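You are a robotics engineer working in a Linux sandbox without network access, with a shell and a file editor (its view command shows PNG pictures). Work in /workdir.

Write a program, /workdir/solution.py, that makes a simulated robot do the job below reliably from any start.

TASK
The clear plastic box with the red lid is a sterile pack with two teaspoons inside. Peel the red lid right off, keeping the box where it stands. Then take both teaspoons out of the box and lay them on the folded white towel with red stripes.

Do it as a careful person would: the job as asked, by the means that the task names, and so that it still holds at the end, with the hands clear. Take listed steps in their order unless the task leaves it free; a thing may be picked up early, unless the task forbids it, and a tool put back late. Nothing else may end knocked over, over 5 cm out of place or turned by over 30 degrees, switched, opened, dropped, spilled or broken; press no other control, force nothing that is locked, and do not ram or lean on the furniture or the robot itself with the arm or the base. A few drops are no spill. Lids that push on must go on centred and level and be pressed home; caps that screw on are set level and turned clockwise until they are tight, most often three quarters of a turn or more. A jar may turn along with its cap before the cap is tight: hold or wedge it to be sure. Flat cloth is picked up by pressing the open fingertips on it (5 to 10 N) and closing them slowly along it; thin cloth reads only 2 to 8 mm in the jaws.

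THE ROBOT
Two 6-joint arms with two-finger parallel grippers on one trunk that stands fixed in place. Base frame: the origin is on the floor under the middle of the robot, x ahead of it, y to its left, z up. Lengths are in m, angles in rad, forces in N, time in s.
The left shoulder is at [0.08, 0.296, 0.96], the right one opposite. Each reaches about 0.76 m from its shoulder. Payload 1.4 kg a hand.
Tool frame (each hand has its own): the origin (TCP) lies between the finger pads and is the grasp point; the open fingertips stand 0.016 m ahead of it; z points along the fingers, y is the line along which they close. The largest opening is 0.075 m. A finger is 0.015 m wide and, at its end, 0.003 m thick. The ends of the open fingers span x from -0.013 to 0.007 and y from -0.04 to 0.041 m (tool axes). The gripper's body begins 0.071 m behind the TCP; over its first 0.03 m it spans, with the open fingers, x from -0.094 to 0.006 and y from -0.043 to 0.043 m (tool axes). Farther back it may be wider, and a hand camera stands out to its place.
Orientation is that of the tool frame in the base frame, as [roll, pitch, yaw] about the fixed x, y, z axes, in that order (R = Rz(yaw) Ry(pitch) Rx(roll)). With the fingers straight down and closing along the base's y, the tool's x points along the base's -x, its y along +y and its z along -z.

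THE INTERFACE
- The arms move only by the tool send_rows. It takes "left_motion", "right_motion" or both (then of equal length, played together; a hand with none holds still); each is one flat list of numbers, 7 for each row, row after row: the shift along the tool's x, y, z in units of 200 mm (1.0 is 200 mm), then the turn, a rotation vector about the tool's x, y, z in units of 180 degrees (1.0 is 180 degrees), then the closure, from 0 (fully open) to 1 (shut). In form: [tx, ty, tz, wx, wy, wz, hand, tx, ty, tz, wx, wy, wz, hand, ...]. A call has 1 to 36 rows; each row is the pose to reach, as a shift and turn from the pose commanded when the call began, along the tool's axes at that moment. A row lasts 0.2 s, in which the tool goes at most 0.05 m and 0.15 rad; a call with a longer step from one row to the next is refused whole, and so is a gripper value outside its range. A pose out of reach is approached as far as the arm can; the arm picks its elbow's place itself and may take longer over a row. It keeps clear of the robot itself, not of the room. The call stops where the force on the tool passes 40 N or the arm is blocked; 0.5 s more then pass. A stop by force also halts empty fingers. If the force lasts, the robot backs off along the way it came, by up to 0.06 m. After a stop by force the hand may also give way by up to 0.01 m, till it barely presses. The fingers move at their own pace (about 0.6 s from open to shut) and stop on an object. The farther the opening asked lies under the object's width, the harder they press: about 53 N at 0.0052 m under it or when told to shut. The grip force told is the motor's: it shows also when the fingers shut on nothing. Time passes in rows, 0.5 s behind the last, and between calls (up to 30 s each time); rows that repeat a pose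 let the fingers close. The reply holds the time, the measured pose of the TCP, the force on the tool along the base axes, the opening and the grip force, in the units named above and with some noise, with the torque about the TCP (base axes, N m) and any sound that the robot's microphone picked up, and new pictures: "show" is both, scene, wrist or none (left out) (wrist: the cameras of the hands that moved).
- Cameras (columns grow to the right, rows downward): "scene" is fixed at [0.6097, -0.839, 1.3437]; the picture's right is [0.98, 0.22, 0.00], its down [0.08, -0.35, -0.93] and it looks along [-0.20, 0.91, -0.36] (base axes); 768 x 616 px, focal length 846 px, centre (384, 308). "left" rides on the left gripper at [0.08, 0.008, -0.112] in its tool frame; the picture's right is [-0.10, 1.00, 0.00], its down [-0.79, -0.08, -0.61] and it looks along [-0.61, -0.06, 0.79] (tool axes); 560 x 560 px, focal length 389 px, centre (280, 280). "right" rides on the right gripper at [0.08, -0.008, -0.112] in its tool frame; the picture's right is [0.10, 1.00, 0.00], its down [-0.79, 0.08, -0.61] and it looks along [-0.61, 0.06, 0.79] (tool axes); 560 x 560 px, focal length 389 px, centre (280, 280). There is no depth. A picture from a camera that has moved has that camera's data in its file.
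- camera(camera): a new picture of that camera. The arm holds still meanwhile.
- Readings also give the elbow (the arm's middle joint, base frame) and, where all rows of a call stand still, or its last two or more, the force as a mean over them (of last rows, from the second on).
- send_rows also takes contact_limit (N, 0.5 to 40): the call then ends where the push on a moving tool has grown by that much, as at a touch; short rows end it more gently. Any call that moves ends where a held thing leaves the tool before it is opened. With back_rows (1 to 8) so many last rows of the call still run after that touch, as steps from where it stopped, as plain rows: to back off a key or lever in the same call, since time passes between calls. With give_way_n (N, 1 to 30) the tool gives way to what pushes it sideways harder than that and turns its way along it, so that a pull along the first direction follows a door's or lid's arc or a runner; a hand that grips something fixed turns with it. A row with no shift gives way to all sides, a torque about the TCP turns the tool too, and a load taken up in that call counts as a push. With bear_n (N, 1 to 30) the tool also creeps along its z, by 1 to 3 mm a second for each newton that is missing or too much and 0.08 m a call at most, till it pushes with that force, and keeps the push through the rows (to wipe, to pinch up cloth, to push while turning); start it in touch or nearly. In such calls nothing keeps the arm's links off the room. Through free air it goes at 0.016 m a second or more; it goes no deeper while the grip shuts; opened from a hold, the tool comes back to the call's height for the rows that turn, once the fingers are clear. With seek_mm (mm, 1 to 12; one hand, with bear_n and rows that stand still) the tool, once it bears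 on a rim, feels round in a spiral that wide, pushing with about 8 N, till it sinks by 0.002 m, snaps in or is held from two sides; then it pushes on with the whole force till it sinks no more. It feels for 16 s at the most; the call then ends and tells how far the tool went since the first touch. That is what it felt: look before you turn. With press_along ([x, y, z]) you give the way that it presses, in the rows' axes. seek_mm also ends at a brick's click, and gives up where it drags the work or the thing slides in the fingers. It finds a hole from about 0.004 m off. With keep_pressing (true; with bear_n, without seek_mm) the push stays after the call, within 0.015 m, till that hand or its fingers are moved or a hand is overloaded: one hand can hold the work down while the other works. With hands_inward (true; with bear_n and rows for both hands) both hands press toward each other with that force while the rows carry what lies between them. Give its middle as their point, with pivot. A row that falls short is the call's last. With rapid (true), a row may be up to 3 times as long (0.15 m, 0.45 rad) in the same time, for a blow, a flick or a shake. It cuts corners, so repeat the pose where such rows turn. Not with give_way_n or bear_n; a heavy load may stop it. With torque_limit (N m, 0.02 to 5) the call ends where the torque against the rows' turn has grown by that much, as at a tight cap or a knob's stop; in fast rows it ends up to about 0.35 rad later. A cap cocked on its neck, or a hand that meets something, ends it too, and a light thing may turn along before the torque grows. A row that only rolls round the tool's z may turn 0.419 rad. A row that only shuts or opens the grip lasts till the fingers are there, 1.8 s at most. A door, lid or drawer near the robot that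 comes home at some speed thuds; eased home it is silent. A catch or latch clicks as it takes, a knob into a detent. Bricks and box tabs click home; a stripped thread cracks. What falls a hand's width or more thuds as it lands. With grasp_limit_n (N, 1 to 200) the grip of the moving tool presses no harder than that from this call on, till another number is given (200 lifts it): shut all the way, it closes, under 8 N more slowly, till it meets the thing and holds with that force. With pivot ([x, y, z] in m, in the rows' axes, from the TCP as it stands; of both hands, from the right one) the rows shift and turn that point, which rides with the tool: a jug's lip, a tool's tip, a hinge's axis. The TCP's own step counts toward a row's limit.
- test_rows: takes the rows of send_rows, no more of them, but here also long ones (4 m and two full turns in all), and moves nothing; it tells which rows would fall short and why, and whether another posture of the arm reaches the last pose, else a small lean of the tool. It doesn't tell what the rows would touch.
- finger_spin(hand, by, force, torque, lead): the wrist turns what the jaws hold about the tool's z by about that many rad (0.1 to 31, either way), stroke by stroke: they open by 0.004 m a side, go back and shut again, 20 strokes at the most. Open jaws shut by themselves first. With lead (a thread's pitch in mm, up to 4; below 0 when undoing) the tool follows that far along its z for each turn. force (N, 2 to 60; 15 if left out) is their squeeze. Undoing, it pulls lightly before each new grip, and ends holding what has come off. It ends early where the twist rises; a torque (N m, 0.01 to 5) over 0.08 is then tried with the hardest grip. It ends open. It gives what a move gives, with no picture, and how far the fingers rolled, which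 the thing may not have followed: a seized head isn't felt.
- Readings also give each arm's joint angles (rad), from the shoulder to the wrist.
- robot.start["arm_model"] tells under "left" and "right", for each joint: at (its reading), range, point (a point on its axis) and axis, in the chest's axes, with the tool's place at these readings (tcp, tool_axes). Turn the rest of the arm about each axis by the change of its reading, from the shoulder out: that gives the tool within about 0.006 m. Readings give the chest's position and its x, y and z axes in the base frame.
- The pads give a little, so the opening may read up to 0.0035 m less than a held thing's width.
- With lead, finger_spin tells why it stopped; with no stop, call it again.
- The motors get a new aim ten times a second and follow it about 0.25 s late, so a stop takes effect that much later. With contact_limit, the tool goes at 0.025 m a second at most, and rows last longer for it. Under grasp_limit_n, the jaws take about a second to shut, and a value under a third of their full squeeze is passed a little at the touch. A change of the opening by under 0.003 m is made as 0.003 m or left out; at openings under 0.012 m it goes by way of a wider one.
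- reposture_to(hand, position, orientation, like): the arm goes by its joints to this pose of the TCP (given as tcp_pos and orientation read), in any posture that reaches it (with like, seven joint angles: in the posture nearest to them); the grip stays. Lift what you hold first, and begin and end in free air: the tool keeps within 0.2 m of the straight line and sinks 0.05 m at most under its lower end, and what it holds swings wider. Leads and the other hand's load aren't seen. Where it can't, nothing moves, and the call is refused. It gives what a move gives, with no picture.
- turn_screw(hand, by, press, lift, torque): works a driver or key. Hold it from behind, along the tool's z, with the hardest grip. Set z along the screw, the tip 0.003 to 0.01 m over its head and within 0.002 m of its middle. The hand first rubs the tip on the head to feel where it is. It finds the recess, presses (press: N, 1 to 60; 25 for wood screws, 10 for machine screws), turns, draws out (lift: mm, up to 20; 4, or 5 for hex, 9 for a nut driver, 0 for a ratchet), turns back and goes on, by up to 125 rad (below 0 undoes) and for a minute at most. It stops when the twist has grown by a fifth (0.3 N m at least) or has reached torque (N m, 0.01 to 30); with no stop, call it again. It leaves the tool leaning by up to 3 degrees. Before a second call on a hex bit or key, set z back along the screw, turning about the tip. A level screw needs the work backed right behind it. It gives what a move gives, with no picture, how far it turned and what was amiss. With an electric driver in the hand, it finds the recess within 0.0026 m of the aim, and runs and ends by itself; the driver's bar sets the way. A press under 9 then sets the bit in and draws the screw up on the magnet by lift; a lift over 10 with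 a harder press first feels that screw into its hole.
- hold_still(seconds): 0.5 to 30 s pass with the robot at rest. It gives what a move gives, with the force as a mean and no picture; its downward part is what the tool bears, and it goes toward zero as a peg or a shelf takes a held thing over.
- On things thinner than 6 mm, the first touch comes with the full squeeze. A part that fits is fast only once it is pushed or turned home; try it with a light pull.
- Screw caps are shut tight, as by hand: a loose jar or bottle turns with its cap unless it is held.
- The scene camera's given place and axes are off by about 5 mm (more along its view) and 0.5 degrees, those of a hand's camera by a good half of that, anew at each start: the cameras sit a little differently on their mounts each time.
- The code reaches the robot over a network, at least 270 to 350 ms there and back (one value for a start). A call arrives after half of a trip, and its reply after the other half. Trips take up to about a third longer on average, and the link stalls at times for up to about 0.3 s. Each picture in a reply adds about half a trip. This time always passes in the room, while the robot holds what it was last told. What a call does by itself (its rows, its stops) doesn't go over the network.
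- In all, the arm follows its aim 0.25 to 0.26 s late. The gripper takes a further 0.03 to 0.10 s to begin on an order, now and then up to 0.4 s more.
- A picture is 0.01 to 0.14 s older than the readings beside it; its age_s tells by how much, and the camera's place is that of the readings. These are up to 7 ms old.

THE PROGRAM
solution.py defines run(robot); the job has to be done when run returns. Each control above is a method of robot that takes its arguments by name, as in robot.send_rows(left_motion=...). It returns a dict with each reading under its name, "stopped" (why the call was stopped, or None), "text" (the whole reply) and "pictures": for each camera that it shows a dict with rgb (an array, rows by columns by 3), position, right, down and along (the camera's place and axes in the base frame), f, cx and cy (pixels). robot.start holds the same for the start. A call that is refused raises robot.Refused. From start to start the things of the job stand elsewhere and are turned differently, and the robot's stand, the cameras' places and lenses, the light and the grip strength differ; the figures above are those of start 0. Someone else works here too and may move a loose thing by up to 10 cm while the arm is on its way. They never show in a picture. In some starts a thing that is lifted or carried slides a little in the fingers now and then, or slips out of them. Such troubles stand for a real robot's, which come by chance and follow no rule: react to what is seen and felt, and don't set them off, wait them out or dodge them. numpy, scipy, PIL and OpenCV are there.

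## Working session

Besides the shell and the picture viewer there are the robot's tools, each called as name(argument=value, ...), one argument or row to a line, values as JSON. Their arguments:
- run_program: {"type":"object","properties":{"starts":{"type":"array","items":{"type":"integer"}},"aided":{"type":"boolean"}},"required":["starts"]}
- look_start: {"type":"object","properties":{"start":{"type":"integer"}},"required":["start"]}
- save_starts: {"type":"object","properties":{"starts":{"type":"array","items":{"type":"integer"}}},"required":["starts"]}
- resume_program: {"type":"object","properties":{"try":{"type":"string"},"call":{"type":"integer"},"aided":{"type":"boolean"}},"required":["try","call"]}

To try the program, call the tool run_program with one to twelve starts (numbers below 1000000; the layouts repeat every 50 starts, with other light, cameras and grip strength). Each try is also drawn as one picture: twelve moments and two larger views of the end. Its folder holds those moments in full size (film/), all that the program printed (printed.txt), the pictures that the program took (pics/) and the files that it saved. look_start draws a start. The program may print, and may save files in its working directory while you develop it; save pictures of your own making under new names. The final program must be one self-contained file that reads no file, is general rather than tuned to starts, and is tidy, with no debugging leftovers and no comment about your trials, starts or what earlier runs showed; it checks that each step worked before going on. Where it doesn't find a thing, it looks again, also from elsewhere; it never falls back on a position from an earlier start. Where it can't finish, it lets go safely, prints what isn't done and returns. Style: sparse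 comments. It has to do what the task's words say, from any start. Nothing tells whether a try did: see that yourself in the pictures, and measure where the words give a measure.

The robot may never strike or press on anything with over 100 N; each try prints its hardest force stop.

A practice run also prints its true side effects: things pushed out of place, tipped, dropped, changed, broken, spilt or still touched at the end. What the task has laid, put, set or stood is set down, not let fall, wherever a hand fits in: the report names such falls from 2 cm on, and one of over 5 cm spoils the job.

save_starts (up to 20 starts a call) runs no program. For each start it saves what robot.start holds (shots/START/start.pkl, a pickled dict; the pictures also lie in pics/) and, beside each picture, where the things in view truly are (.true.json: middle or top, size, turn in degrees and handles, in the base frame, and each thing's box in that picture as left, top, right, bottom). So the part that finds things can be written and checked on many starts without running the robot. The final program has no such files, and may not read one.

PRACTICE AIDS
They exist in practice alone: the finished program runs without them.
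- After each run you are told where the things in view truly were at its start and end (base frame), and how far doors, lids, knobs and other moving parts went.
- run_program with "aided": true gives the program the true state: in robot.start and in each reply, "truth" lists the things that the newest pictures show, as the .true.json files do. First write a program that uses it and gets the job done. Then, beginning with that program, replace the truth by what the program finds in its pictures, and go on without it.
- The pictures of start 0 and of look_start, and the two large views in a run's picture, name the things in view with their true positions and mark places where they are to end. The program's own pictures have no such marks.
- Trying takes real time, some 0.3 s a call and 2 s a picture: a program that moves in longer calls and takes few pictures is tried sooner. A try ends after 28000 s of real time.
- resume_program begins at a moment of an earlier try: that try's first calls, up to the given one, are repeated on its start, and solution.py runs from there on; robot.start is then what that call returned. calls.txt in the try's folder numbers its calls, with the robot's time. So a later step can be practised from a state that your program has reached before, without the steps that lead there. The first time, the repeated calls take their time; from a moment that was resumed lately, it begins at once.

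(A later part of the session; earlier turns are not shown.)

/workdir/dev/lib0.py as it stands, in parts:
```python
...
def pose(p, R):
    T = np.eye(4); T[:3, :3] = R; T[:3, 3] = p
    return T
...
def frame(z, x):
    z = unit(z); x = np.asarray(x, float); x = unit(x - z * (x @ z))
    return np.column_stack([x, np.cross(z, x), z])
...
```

View /tmp/a.png

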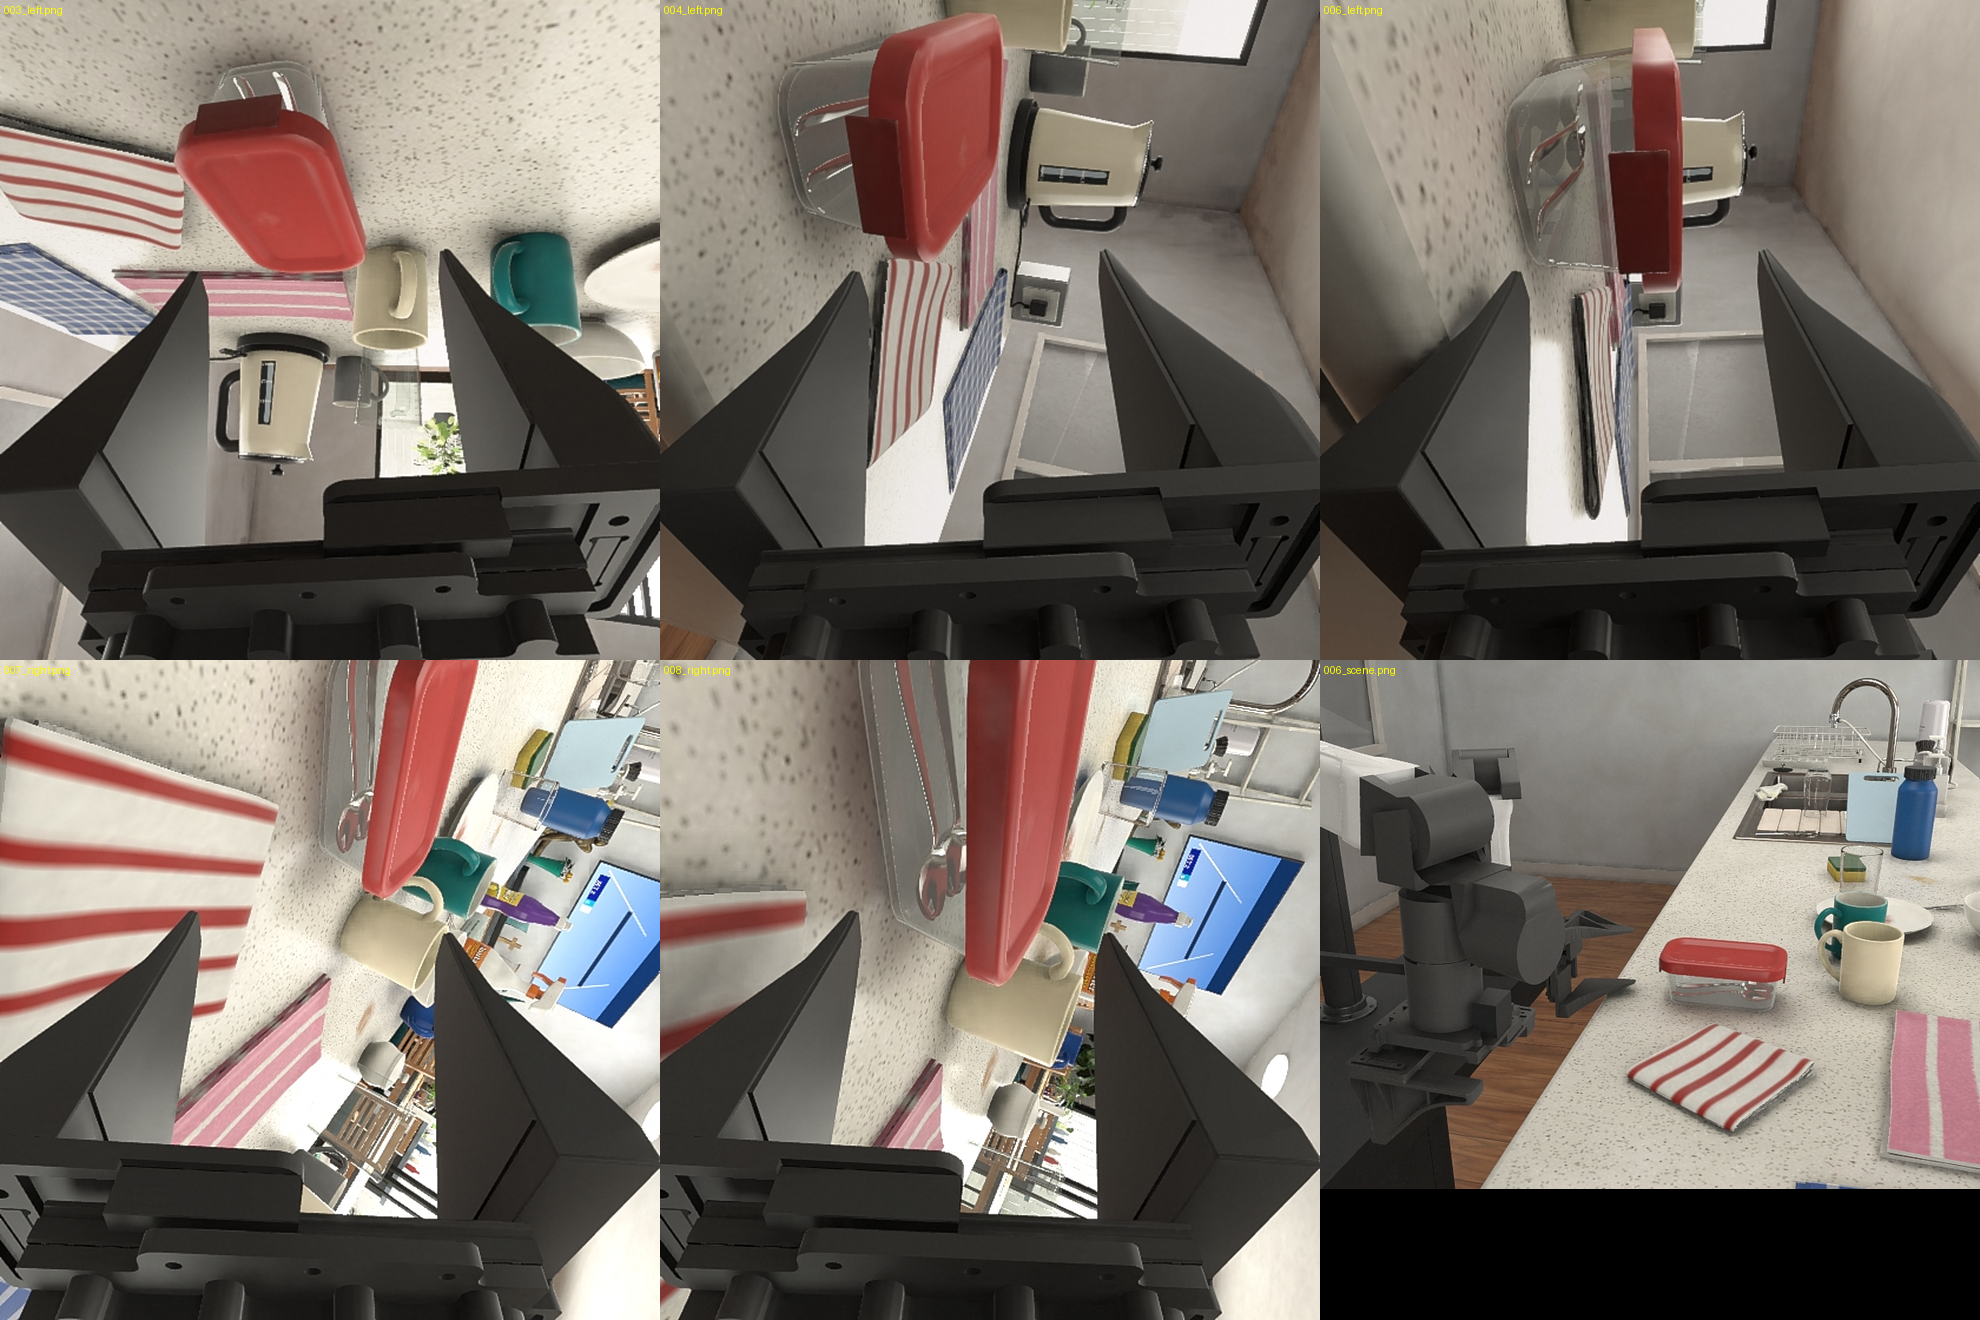

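```bash
cd /workdir; python3 - <<'E'
import pickle,json,numpy as np,cv2
from PIL import Image
def rect(s,origin,u,v,ur,vr,res=0.0002):
    d=pickle.load(open(f'shots/{s}/start.pkl','rb')); p=d['pictures']['scene']
    t=json.load(open(f'shots/{s}/pics/000_scene.true.json')); c=np.array([x for x in t['things'] if x['name']=='lid'][0]['centre']); c[2]=0.9
    U,V=np.meshgrid(np.arange(*ur,res),np.arange(vr[1],vr[0],-res))
    P=c+origin+U[...,None]*np.array(u)+V[...,None]*np.array(v)-p['position']
    z=P@p['along']; x=P@p['right']/z*p['f']+p['cx']; y=P@p['down']/z*p['f']+p['cy']
    im=cv2.remap(p['rgb'],x.astype('f4'),y.astype('f4'),cv2.INTER_CUBIC)
    for k in range(0,im.shape[1],50): im[::4,k]=(0,255,0)
    for k in range(0,im.shape[0],50): im[k,::4]=(0,255,0)
    return im
a=rect(23,np.array([0,0.04,0]),(-1,0,0),(0,0,1),(-0.1,0.1),(-0.02,0.09))
b=rect(3,np.array([0,-0.04,0]),(1,0,0),(0,0,1),(-0.1,0.1),(-0.02,0.09))
c=rect(26,np.array([0.07,0,0]),(0,1,0),(0,0,1),(-0.1,0.1),(-0.02,0.09))
d=rect(1,np.array([0.07,0,0]),(0,1,0),(0,0,1),(-0.1,0.1),(-0.02,0.09))
Image.fromarray(np.vstack([np.hstack([a,b]),np.hstack([c,d])])).save('/tmp/a.png')
E
```

```text
(no output)
```

View /tmp/a.png

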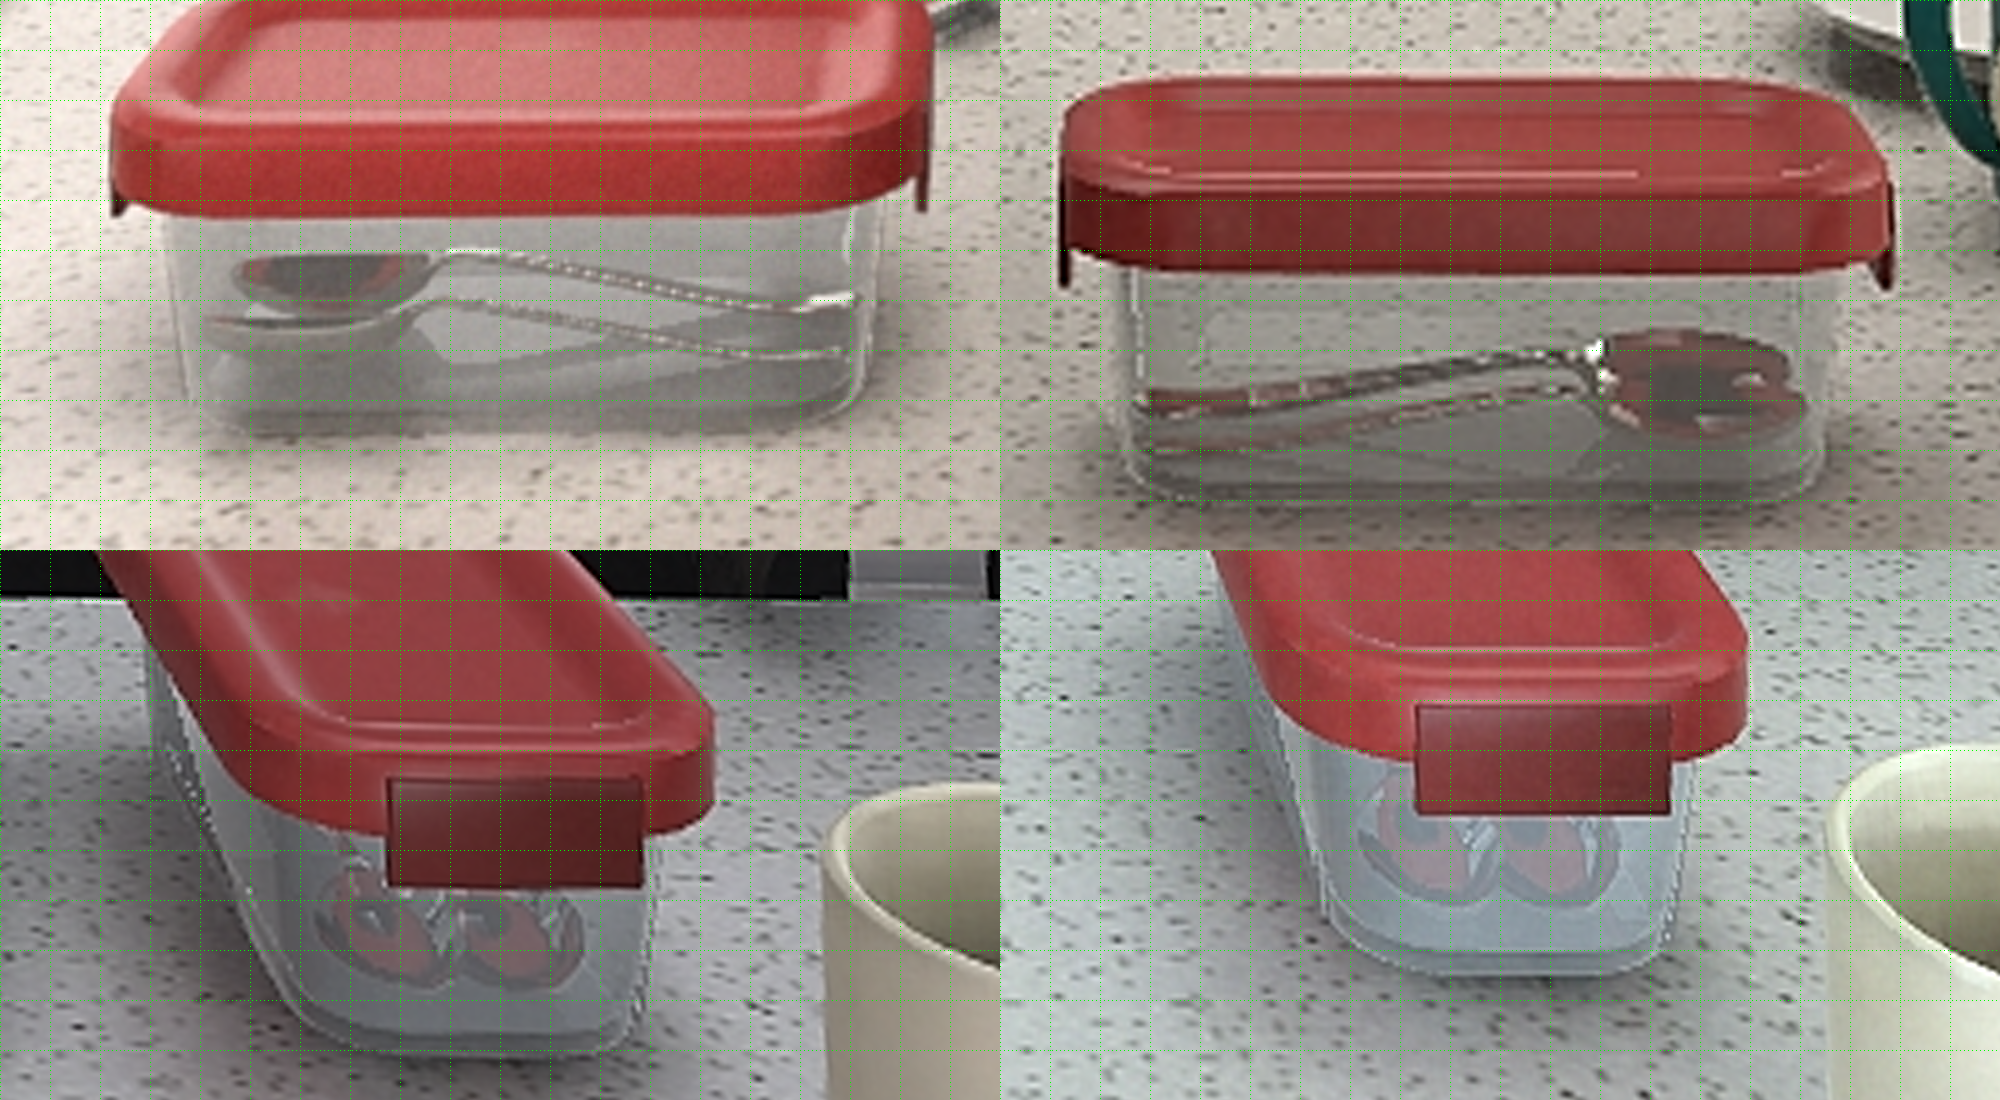

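```bash
cd /workdir/dev; cat > vis0.py <<'E'
import cv2
from scipy.optimize import least_squares
from scipy.ndimage import map_coordinates

SHAPE = dict(a=0.085, b=0.049, r=0.024, z0=0.051, z1=0.064, z2=0.068, inset=0.003, tw=0.0245, tz0=0.041, tz1=0.065, tx=0.0865)

def ring(a, b, r, z, n=7):
    pts = []
    for k, (sx, sy) in enumerate([(1, 1), (-1, 1), (-1, -1), (1, -1)]):
        t = np.linspace(0, np.pi / 2, n) + k * np.pi / 2
        pts.append(np.column_stack([sx * (a - r) + r * np.cos(t), sy * (b - r) + r * np.sin(t), np.full(n, z)]))
    return np.vstack(pts)

def lid_parts(S=SHAPE):
    i = S['inset']
    body = np.vstack([ring(S['a'], S['b'], S['r'], S['z0']), ring(S['a'], S['b'], S['r'], S['z1']),
                      ring(S['a'] - 0.3 * i, S['b'] - 0.3 * i, S['r'] - 0.3 * i, S['z1'] + 0.7 * (S['z2'] - S['z1'])),
                      ring(S['a'] - i, S['b'] - i, S['r'] - i, S['z2'])])
    tabs = [np.array([[s * x, y, z] for x in (S['tx'] - 0.0015, S['tx']) for y in (-S['tw'], S['tw']) for z in (S['tz0'], S['tz1'])]) for s in (-1, 1)]
    return [body] + tabs

def cam_pose(p):
    U, _, V = np.linalg.svd(np.column_stack([p['right'], p['down'], p['along']]))
    return pose(p['position'], U @ V)

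def project(pic, C, P):
    Q = (np.atleast_2d(P) - C[:3, 3]) @ C[:3, :3]
    return Q[:, :2] / np.maximum(Q[:, 2:], 0.01) * pic['f'] + [pic['cx'] - 0.5, pic['cy'] - 0.5]

def redness(rgb):
    c = cv2.GaussianBlur(rgb.astype(np.float32), (0, 0), 0.7)
    return (c[..., 0] - np.maximum(c[..., 1], c[..., 2])) / (c[..., 0] + 12)

def outline(pic, C, parts, gap=4.0):
    """3-D points on the silhouette, with their outward normals in the picture."""
    hulls = []
    for P in parts:
        uv = project(pic, C, P)
        k = cv2.convexHull(uv.astype(np.float32), returnPoints=False)[:, 0]
        hulls.append((P[k], uv[k]))
    out, nor = [], []
    for j, (P, uv) in enumerate(hulls):
        mid = uv.mean(0)
        d = np.roll(uv, -1, 0) - uv; L = np.linalg.norm(d, axis=1); cum = np.r_[0, np.cumsum(L)]
        s = np.arange(gap / 2, min(cum[-1], 4000), gap); i = np.searchsorted(cum, s, 'right') - 1
        t = ((s - cum[i]) / L[i])[:, None]
        X = P[i] * (1 - t) + np.roll(P, -1, 0)[i] * t
        n = np.column_stack([d[i, 1], -d[i, 0]]) / L[i, None]
        q = project(pic, C, X)
        n *= np.sign(((q - mid) * n).sum(1))[:, None]
        keep = np.ones(len(q), bool)
        for m, (_, other) in enumerate(hulls):
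            if m != j:
                o = other.astype(np.float32)
                keep &= np.array([cv2.pointPolygonTest(o, (float(u), float(v)), False) < 0 for u, v in q + 1.5 * n], bool)
        out.append(X[keep]); nor.append(n[keep])
    return np.vstack(out), np.vstack(nor)

def find_edges(pic, red, q, n, reach):
    s = np.arange(-reach - 2, reach + 2.01, 0.5)
    xy = q[:, None] + s[None, :, None] * n[:, None]
    v = map_coordinates(red, [xy[..., 1], xy[..., 0]], order=1, cval=np.nan)
    c = pic['rgb'].astype(np.float32)
    d = map_coordinates(cv2.GaussianBlur(c[..., 0] - c[..., 1], (0, 0), 0.7), [xy[..., 1], xy[..., 0]], order=1, cval=np.nan)
    lum = map_coordinates(c.max(2), [xy[..., 1], xy[..., 0]], order=1, cval=np.nan)
    g = np.nan_to_num(v[:, :-8] - v[:, 8:]) * (v[:, :-8] > 0.25) * (v[:, 8:] < 0.3)
    k = np.argmax(g * (1 - 0.5 * (s[4:-4] / reach) ** 2), 1); r = np.arange(len(q))
    ok = g[r, k] > 0.18
    w = d[r[:, None], k[:, None] + np.arange(9)]
    lo, hi = w[:, -1], w[:, 0]
    ok &= hi - lo > 12
    fr = np.clip((w - lo[:, None]) / np.maximum(hi - lo, 1)[:, None], 0, 1)
    off = s[k] + 0.5 * (fr.sum(1) - 0.5)
    return q + np.nan_to_num(off)[:, None] * n, ok

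def nudge(C, x, about):
    R = Rot.from_rotvec(x[3:]).as_matrix()
    return pose(about + R @ (C[:3, 3] - about) + x[:3], R @ C[:3, :3])

def fit_lid(pic, C0, parts=None, sig=(0.02, 0.08), reaches=(25, 16, 10, 6, 4, 3, 3), C=None):
    """Camera pose in the box's frame."""
    parts = parts or lid_parts(); red = redness(pic['rgb']); C = C0 if C is None else C
    for reach in reaches:
        X, n = outline(pic, C, parts)
        e, ok = find_edges(pic, red, project(pic, C, X), n, reach)
        if ok.sum() < 20: return None, 0, 0
        def res(x):
            K = nudge(C, x, C[:3, 3])
            prior = np.r_[(K[:3, 3] - C0[:3, 3]) / sig[0], Rot.from_matrix(K[:3, :3] @ C0[:3, :3].T).as_rotvec() / sig[1]]
            return np.r_[((project(pic, K, X[ok]) - e[ok]) * n[ok]).sum(1), prior]
        r = least_squares(res, np.zeros(6), loss='cauchy', f_scale=max(0.6, reach / 5), x_scale=[0.001] * 3 + [0.005] * 3, max_nfev=15)
        C = nudge(C, r.x, C[:3, 3])
    d = r.fun[:-6]
    return C, (np.abs(d) < 1.2).sum() / len(X), np.median(np.abs(d))
E
cat > tools.py <<'E'
exec(open('/workdir/dev/lib0.py').read()); exec(open('/workdir/dev/vis0.py').read())
from PIL import Image
import pickle, glob, os
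def load(f):
    p=json.load(open(f.replace('.png','.json'))); p['rgb']=np.array(Image.open(f).convert('RGB')); return p
def draw(pic,C,parts=None,k=2):
    im=cv2.resize(pic['rgb'],None,fx=k,fy=k,interpolation=cv2.INTER_CUBIC)
    X,n=outline(pic,C,parts or lid_parts())
    for u,v in project(pic,C,X): cv2.circle(im,(int(round((u+.5)*k-.5)),int(round((v+.5)*k-.5))),1,(0,255,0),-1)
    return im
E
cat > t1.py <<'E'
from tools import *
ims=[]
for f in ['003_left','004_left','005_left','006_left','007_right','008_right']:
    p=load(f'/workdir/runs/003_start0/pics/{f}.png'); C0=np.linalg.inv(pose([0.5,0.08,0.9],np.eye(3)))@cam_pose(p)
    C,q,m=fit_lid(p,C0)
    print(f,C[:3,3]-C0[:3,3],np.degrees(Rot.from_matrix(C[:3,:3]@C0[:3,:3].T).as_rotvec()),q,m)
    ims.append(draw(p,C)[:700])
Image.fromarray(np.vstack([np.hstack(ims[:2]),np.hstack(ims[2:4]),np.hstack(ims[4:])])).save('/tmp/a.png')
E
time python3 t1.py
```

```text
003_left [-0.0098 -0.0072  0.0067] [-3.4596 -1.8707  2.9969] 0.762589928057554 0.15995228684983392
004_left [-0.0175 -0.004  -0.0079] [-6.2418 -2.1889  0.8119] 0.831081081081081 0.18450039965830287
005_left [-0.0284 -0.0215  0.0024] [-5.9207 -0.5398  6.7994] 0.7022900763358778 0.252128531109833
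006_left [-0.0206 -0.0028  0.003 ] [-5.1696 -0.3741  0.5755] 0.7651006711409396 0.28351860403120227
007_right [ 0.0092 -0.0084  0.0171] [-2.3919  3.4513  0.4402] 0.7666666666666667 0.09641433392740717
008_right [0.0289 0.0045 0.    ] [-0.9578  3.6891  1.1796] 0.6163265306122448 0.10675930764915288
real	0m4.710s
user	0m3.875s
sys	0m0.329s
```

View /tmp/a.png

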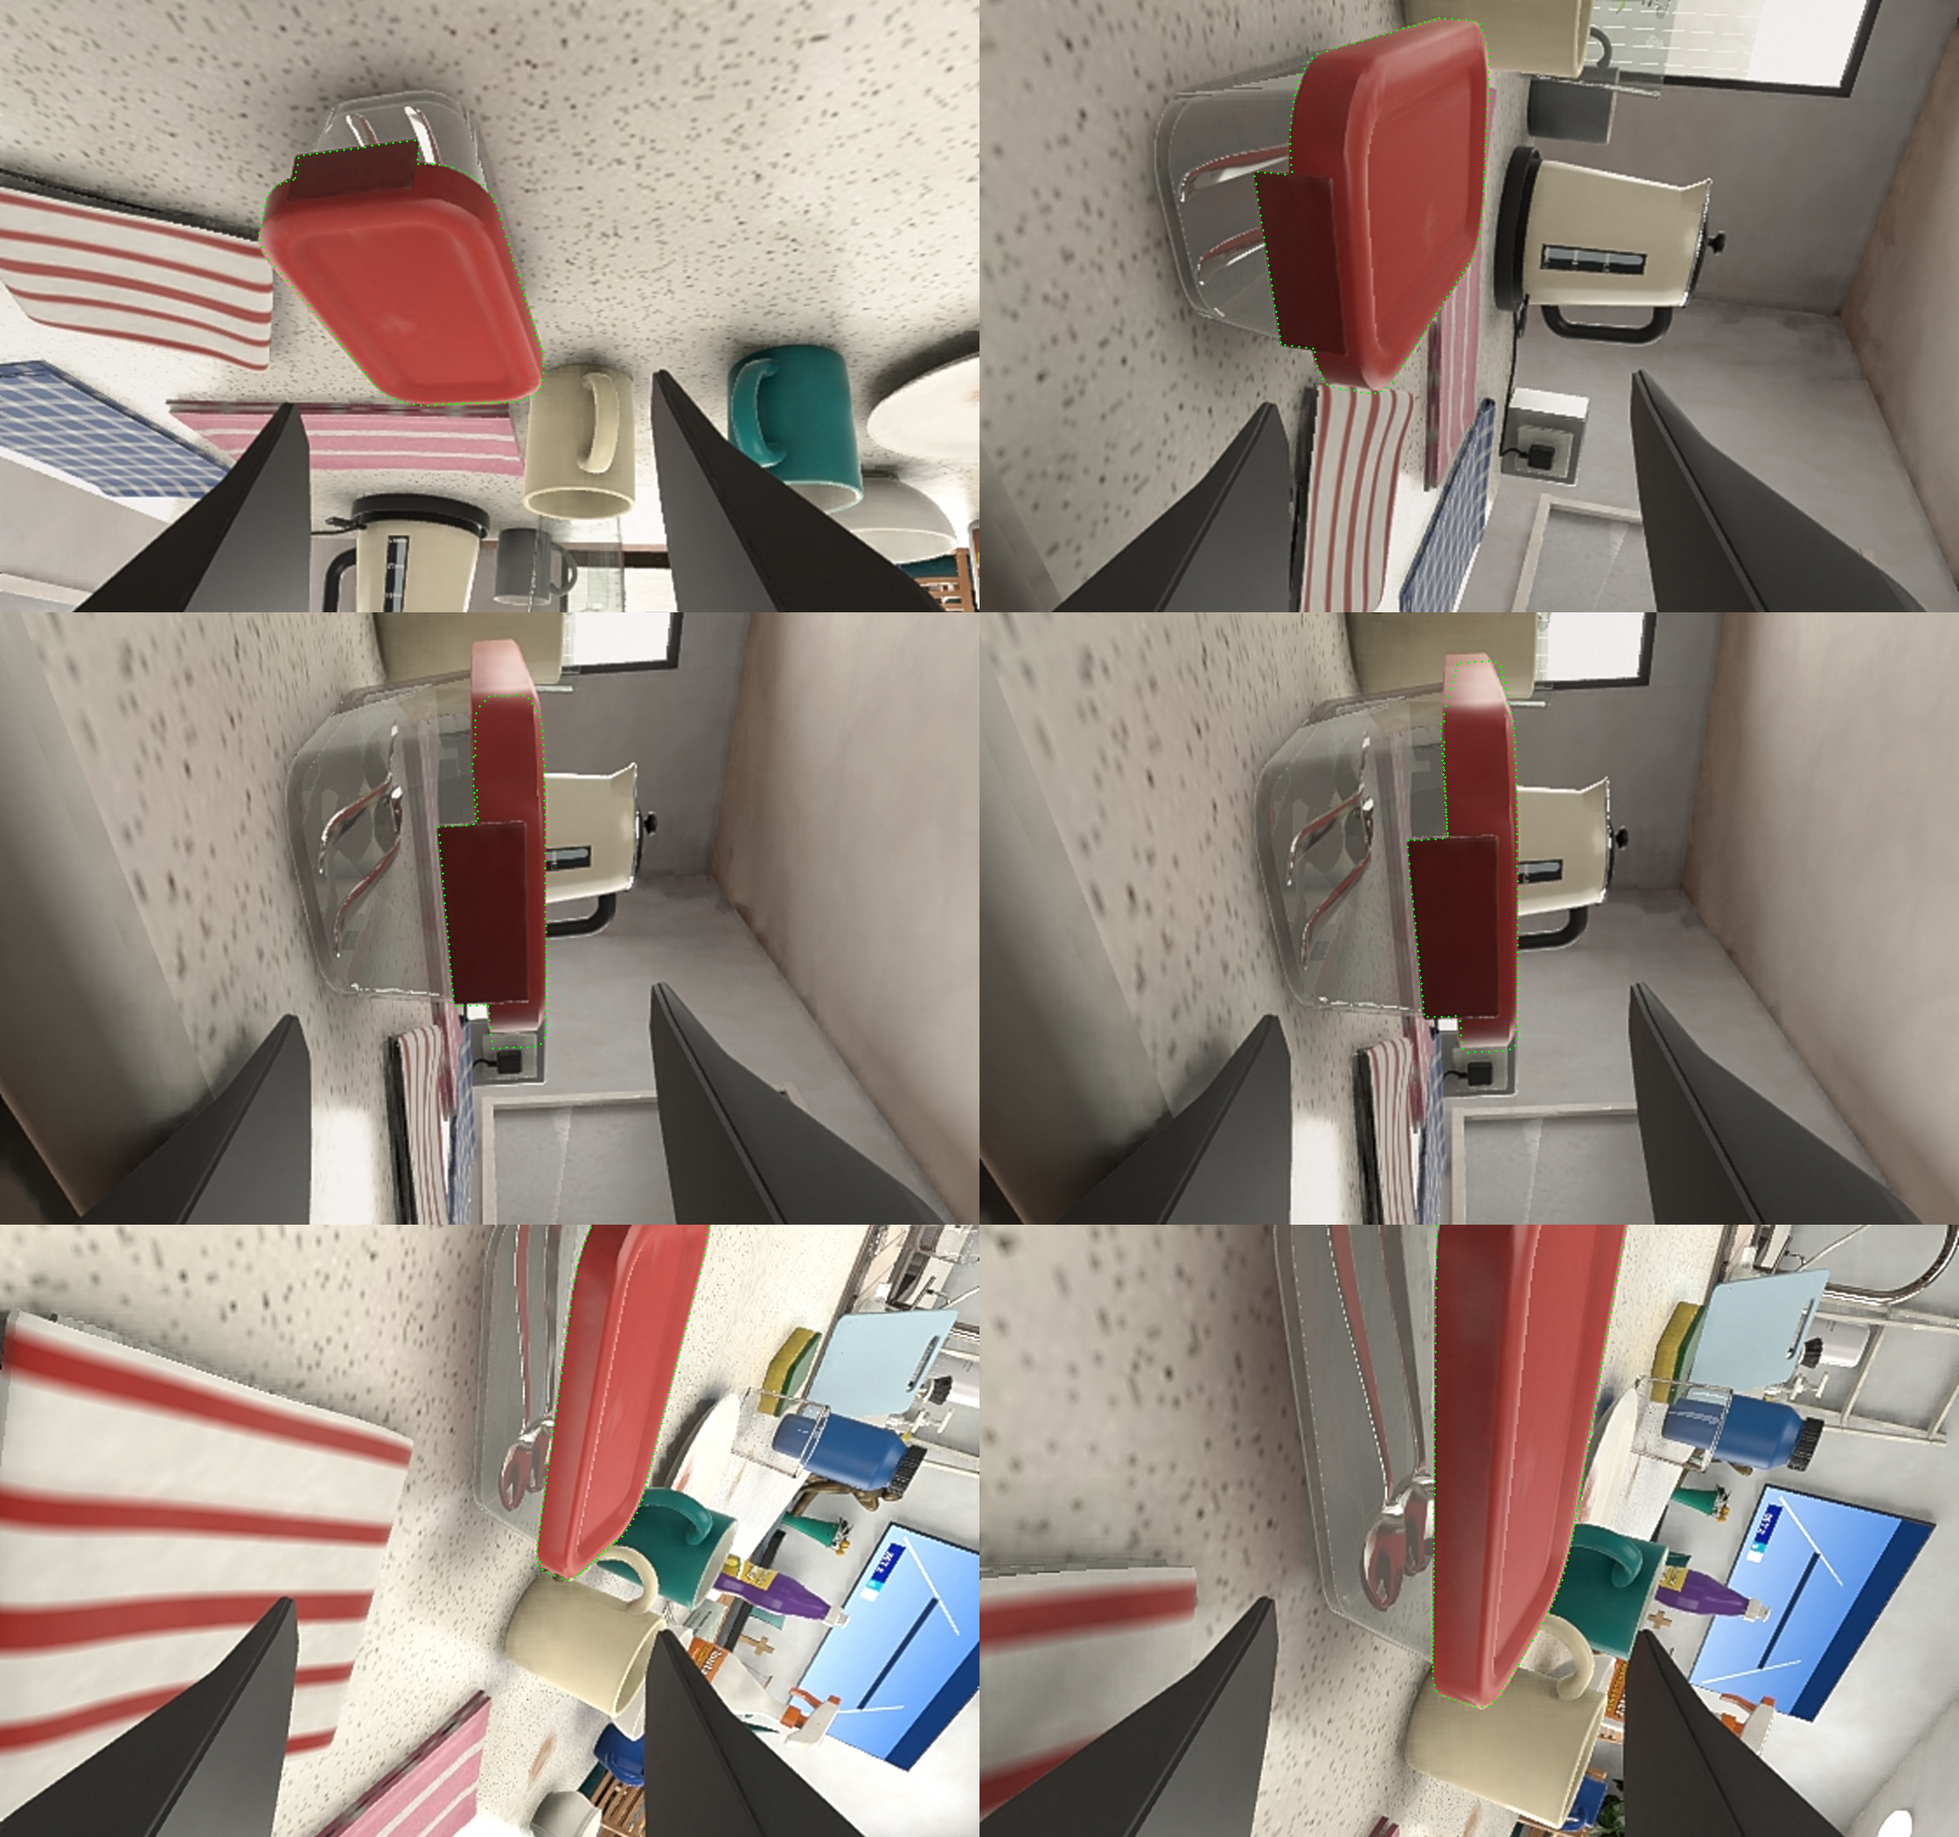

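```bash
cd /workdir/dev; cat > shapefit.py <<'E'
from tools import *
views=[]
for f in ['003_left','004_left','007_right']:
    p=load(f'/workdir/runs/003_start0/pics/{f}.png'); C0=np.linalg.inv(pose([0.5,0.08,0.9],np.eye(3)))@cam_pose(p)
    views.append([p,C0,fit_lid(p,C0)[0],(0.02,0.08)])
for s in [1,3,8,12,15,19,23,26]:
    p=pickle.load(open(f'/workdir/shots/{s}/start.pkl','rb'))['pictures']['scene']
    t=json.load(open(f'/workdir/shots/{s}/pics/000_scene.true.json')); c=np.array([x for x in t['things'] if x['name']=='lid'][0]['centre']); c[2]=0.9
    C0=np.linalg.inv(pose(c,np.eye(3)))@cam_pose(p)
    C,q,m=fit_lid(p,C0,sig=(0.006,0.01)); print(s,C[:3,3]-C0[:3,3],np.degrees(Rot.from_matrix(C[:3,:3]@C0[:3,:3].T).as_rotvec()),q,m)
    views.append([p,C0,C,(0.006,0.01)])
def sd(uv,q):
    h=cv2.convexHull(uv.astype('f4'),returnPoints=False)[:,0]; v=uv[h]; d=np.roll(v,-1,0)-v; n=np.column_stack([d[:,1],-d[:,0]]); n/=np.linalg.norm(n,axis=1)[:,None]
    n*=np.sign(((v-v.mean(0))*n).sum(1))[:,None]
    return ((q[:,None]-v[None])*n[None]).sum(2).max(1)
keys=['b','r','z0','z1','inset','tw','tz0','tx']
S=dict(SHAPE)
for it in range(3):
    E=[]
    for p,C0,C,sig in views:
        X,n=outline(p,C,lid_parts(S),gap=2); e,ok=find_edges(p,redness(p['rgb']),project(p,C,X),n,4); E.append(e[ok])
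    def res(x):
        S2=dict(S); S2.update({k:S[k]+v for k,v in zip(keys,x)}); parts=lid_parts(S2); out=[]
        for i,(p,C0,C,sig) in enumerate(views):
            K=nudge(C,x[len(keys)+6*i:][:6],C[:3,3])
            out.append(np.min([sd(project(p,K,P),E[i]) for P in parts],0))
            out.append(np.r_[(K[:3, 3] - C0[:3, 3]) / sig[0], Rot.from_matrix(K[:3, :3] @ C0[:3, :3].T).as_rotvec() / sig[1]])
        return np.concatenate(out)
    r=least_squares(res,np.zeros(len(keys)+6*len(views)),loss='cauchy',f_scale=0.5,x_scale=0.001,max_nfev=15)
    S.update({k:S[k]+v for k,v in zip(keys,r.x)})
    for i,v in enumerate(views): v[2]=nudge(v[2],r.x[len(keys)+6*i:][:6],v[2][:3,3])
    print({k:round(v,4) for k,v in S.items()},np.median(np.abs(r.fun)))
for p,C0,C,sig in views: print(C[:3,3]-C0[:3,3],np.degrees(Rot.from_matrix(C[:3,:3]@C0[:3,:3].T).as_rotvec()))
E
time python3 shapefit.py
```

```text
1 [ 0.0058 -0.0004  0.0032] [-0.1011 -0.3793  0.4777] 0.9416666666666667 0.24495274514327509
3 [ 0.0001 -0.0177  0.0106] [ 0.4588 -0.2924 -0.0295] 0.9622641509433962 0.16037554527710224
8 [ 0.0014 -0.0126  0.0043] [-0.2883 -0.0495  0.0749] 0.9385964912280702 0.24456826834281056
12 [ 0.0014 -0.0072  0.0196] [-0.3407 -0.2736 -0.3286] 0.9696969696969697 0.2369265130740107
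15 [ 0.0115 -0.0035  0.0096] [-0.0941  0.2789  0.1501] 0.8376068376068376 0.16250211540561516
19 [-0.0164 -0.0177  0.0315] [-0.5565 -0.0523  0.0213] 0.9705882352941176 0.20809029494916503
23 [-0.0019  0.0252  0.0088] [-0.1399 -0.3252 -0.2331] 0.87248322147651 0.31701585116833947
26 [ 0.0071 -0.0002  0.0127] [-0.0727  0.1504 -0.0516] 0.9333333333333333 0.34414746964643217
{'a': 0.085, 'b': np.float64(0.0488), 'r': np.float64(0.0298), 'z0': np.float64(0.0516), 'z1': np.float64(0.0656), 'z2': 0.068, 'inset': np.float64(0.0032), 'tw': np.float64(0.0248), 'tz0': np.float64(0.0417), 'tz1': 0.065, 'tx': np.float64(0.0846)} 0.1323104989947959
{'a': 0.085, 'b': np.float64(0.0488), 'r': np.float64(0.0303), 'z0': np.float64(0.0517), 'z1': np.float64(0.0656), 'z2': 0.068, 'inset': np.float64(0.0031), 'tw': np.float64(0.0248), 'tz0': np.float64(0.0417), 'tz1': 0.065, 'tx': np.float64(0.0844)} 0.09030120604660663
{'a': 0.085, 'b': np.float64(0.0488), 'r': np.float64(0.0304), 'z0': np.float64(0.0517), 'z1': np.float64(0.0656), 'z2': 0.068, 'inset': np.float64(0.0031), 'tw': np.float64(0.0248), 'tz0': np.float64(0.0417), 'tz1': 0.065, 'tx': np.float64(0.0844)} 0.09108507728818305
[-0.0051 -0.0068  0.0054] [-3.598  -1.7984  2.7873]
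[-0.0143 -0.0033 -0.0052] [-6.122  -1.6281  0.5596]
[0.0131 0.0018 0.009 ] [-1.765   3.2339  0.0754]
[-0.0027 -0.0016  0.0066] [-0.257  -0.7629  0.1933]
[-0.0002 -0.0056  0.0142] [ 0.1055 -0.2655 -0.0889]
[-0.0045 -0.0023  0.0022] [-0.3831 -0.1625  0.1619]
[0.0006 0.0021 0.0082] [-0.0838 -0.3316 -0.4463]
[0.0006 0.0007 0.0065] [-0.0527  0.1086 -0.1264]
[-0.0104 -0.006   0.0151] [-0.1367  0.0027  0.1088]
[0.0011 0.0118 0.0035] [-0.1921 -0.3002 -0.2766]
[-0.0033 -0.003   0.0149] [-0.1    -0.1527 -0.4281]
real	0m16.958s
user	0m20.148s
sys	0m0.151s
```

```bash
cd /workdir/dev; python3 - <<'E'
s=open('vis0.py').read()
s=s.replace("SHAPE = dict(a=0.085, b=0.049, r=0.024, z0=0.051, z1=0.064, z2=0.068, inset=0.003, tw=0.0245, tz0=0.041, tz1=0.065, tx=0.0865)","SHAPE = dict(a=0.084, b=0.0485, r=0.030, z0=0.0517, z1=0.0656, z2=0.068, inset=0.003, tw=0.0248, tz0=0.0417, tz1=0.065, tx=0.085)")
open('vis0.py','w').write(s)
s=open('shapefit.py').read()
s=s.replace("[1,3,8,12,15,19,23,26]","range(30)").replace("keys=['b'","keys=['a','b'").replace("; print(s,C[:3,3]-C0[:3,3],np.degrees(Rot.from_matrix(C[:3,:3]@C0[:3,:3].T).as_rotvec()),q,m)","").replace("range(3)","range(2)").replace("sig=(0.006,0.01)","sig=(0.004,0.007)").replace("C,(0.006,0.01)","C,(0.004,0.007)").replace("np.r_[(K[:3, 3] - C0[:3, 3]) / sig[0], Rot.from_matrix(K[:3, :3] @ C0[:3, :3].T).as_rotvec() / sig[1]]","np.repeat(np.r_[(K[:3, 3] - C0[:3, 3]) / sig[0], Rot.from_matrix(K[:3, :3] @ C0[:3, :3].T).as_rotvec() / sig[1]]/5,25)")
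open('shapefit.py','w').write(s)
E
time python3 shapefit.py
```

```text
{'a': np.float64(0.0845), 'b': np.float64(0.0486), 'r': np.float64(0.0301), 'z0': np.float64(0.0508), 'z1': np.float64(0.0649), 'z2': 0.068, 'inset': np.float64(0.0045), 'tw': np.float64(0.0247), 'tz0': np.float64(0.0409), 'tz1': 0.065, 'tx': np.float64(0.0841)} 0.10419457542887905
{'a': np.float64(0.0845), 'b': np.float64(0.0486), 'r': np.float64(0.03), 'z0': np.float64(0.0507), 'z1': np.float64(0.0648), 'z2': 0.068, 'inset': np.float64(0.0047), 'tw': np.float64(0.0246), 'tz0': np.float64(0.0408), 'tz1': 0.065, 'tx': np.float64(0.084)} 0.09090377691049809
[-0.0045 -0.0073  0.0033] [-3.6049 -1.9196  2.7978]
[-0.0137 -0.0034 -0.0071] [-6.2312 -1.8206  0.5486]
[0.0117 0.0029 0.0052] [-1.3602  3.0897 -0.1897]
[-0.0021  0.004   0.0042] [0.4627 0.1684 0.3107]
[-0.0046 -0.0004  0.0008] [-0.186  -0.4959  0.2599]
[-0.0007 -0.0011 -0.0017] [ 0.1435 -0.5742 -0.2013]
[ 0.0004 -0.0016  0.0037] [ 0.5992 -0.2523 -0.0886]
[ 0.0017  0.0004 -0.0002] [ 0.1231 -0.2778 -0.1747]
[-0.0072  0.0035 -0.0003] [ 0.1481 -0.1088 -0.2733]
[-0.0023  0.0022  0.0017] [-0.5934  0.01    0.248 ]
[-0.0031  0.0044 -0.0012] [ 0.0204 -0.3505 -0.3687]
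[-0.004  -0.0007 -0.0031] [-0.1624 -0.1019  0.2716]
[-0.0003 -0.      0.0034] [0.1362 0.0283 0.1477]
[ 0.0019 -0.0045  0.0012] [-0.3645 -0.3123 -0.0561]
[-0.0034  0.0094  0.0009] [-0.1786 -0.2026  0.1337]
[0.0026 0.0031 0.0003] [ 0.2232 -0.2952 -0.3708]
[-0.0017 -0.0079  0.0018] [-0.1521  0.0218  0.2042]
[-0.0004 -0.0028 -0.0003] [-0.2442 -0.0732  0.1908]
[-0.0004  0.0014  0.0011] [ 0.1808  0.1823 -0.1062]
[0.0002 0.0001 0.0001] [-0.309  -0.2418 -0.1006]
[-0.001  -0.0024 -0.0005] [ 0.0638 -0.1513  0.3356]
[-0.0014 -0.0096 -0.0035] [ 0.2996 -0.0298  0.0905]
[-0.0037 -0.0051  0.004 ] [0.3037 0.1042 0.383 ]
[-0.0007  0.001   0.0055] [ 0.431  -0.061   0.0339]
[-0.0016 -0.0005 -0.0019] [ 0.3124 -0.0248 -0.1963]
[-0.0013  0.0056 -0.0009] [-0.5064 -0.053   0.2768]
[ 0.0003  0.0098 -0.0023] [-0.5349 -0.3267 -0.1652]
[ 0.0003 -0.0014  0.0002] [ 0.2057 -0.3414  0.1813]
[-0.0021  0.0042  0.0056] [0.3157 0.2377 0.1442]
[-0.0054  0.0002  0.008 ] [ 0.0058  0.1334 -0.2432]
[ 0.0013 -0.0018  0.0025] [0.4998 0.3164 0.3023]
[ 0.0004  0.0007 -0.0013] [-0.4585 -0.0504 -0.0868]
[-0.0009 -0.0029 -0.0012] [-0.2457 -0.1769  0.3392]
real	1m31.471s
user	1m36.698s
sys	0m0.761s
```

```bash
cd /workdir/dev; sed -i 's/^SHAPE = .*/SHAPE = dict(a=0.0845, b=0.0486, r=0.030, z0=0.0508, z1=0.065, z2=0.068, inset=0.0045, tw=0.0247, tz0=0.0409, tz1=0.065, tx=0.0843)/' vis0.py; cat > t2.py <<'E'
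from tools import *
rows=[]
for h in ('left','right'):
  ims=[]
  for s in range(10):
    d=pickle.load(open(f'/workdir/shots/{s}/start.pkl','rb')); p=d['pictures'][h]
    T=pose(d[h+'_tcp_pos'],Rot.from_euler('xyz',d[h+'_orientation']).as_matrix())
    M=np.linalg.inv(T)@cam_pose(p)
    if s<3: print(h,p['f'],p['cx'],p['rgb'].shape,M[:3].ravel())
    im=p['rgb'][170:290,120:430]
    ims.append(cv2.resize(im,None,fx=1.5,fy=1.5,interpolation=cv2.INTER_CUBIC))
  rows.append(np.hstack([np.vstack(ims[:5]),np.vstack(ims[5:])]))
Image.fromarray(np.hstack(rows)).save('/tmp/a.png')
print([pickle.load(open(f'/workdir/shots/{s}/start.pkl','rb'))['pictures']['left']['f'] for s in range(30)])
E
python3 t2.py
```

```text
left 389.0 280.0 (560, 560, 3) [-0.0978 -0.7868 -0.6095  0.0797  0.9952 -0.0778 -0.0593  0.0082 -0.0007 -0.6123  0.7906 -0.1117]
left 389.0 280.0 (560, 560, 3) [-0.0982 -0.787  -0.6091  0.0809  0.9952 -0.0784 -0.0592  0.0074 -0.0012 -0.612   0.7909 -0.1121]
left 389.0 280.0 (560, 560, 3) [-0.0966 -0.7881 -0.6079  0.08    0.9953 -0.0761 -0.0594  0.008   0.0005 -0.6108  0.7918 -0.1117]
right 389.0 280.0 (560, 560, 3) [ 0.0965 -0.7871 -0.6093  0.0796  0.9953  0.0769  0.0584 -0.0074  0.0008 -0.6121  0.7908 -0.1111]
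right 389.0 280.0 (560, 560, 3) [ 0.0968 -0.7877 -0.6085  0.0804  0.9953  0.0758  0.0602 -0.0075 -0.0012 -0.6114  0.7913 -0.111 ]
right 389.0 280.0 (560, 560, 3) [ 0.0984 -0.7885 -0.6071  0.0794  0.9951  0.0785  0.0594 -0.007   0.0008 -0.61    0.7924 -0.1109]
[389.0, 389.0, 389.0, 389.0, 389.0, 389.0, 389.0, 389.0, 389.0, 389.0, 389.0, 389.0, 389.0, 389.0, 389.0, 389.0, 389.0, 389.0, 389.0, 389.0, 389.0, 389.0, 389.0, 389.0, 389.0, 389.0, 389.0, 389.0, 389.0, 389.0]
```

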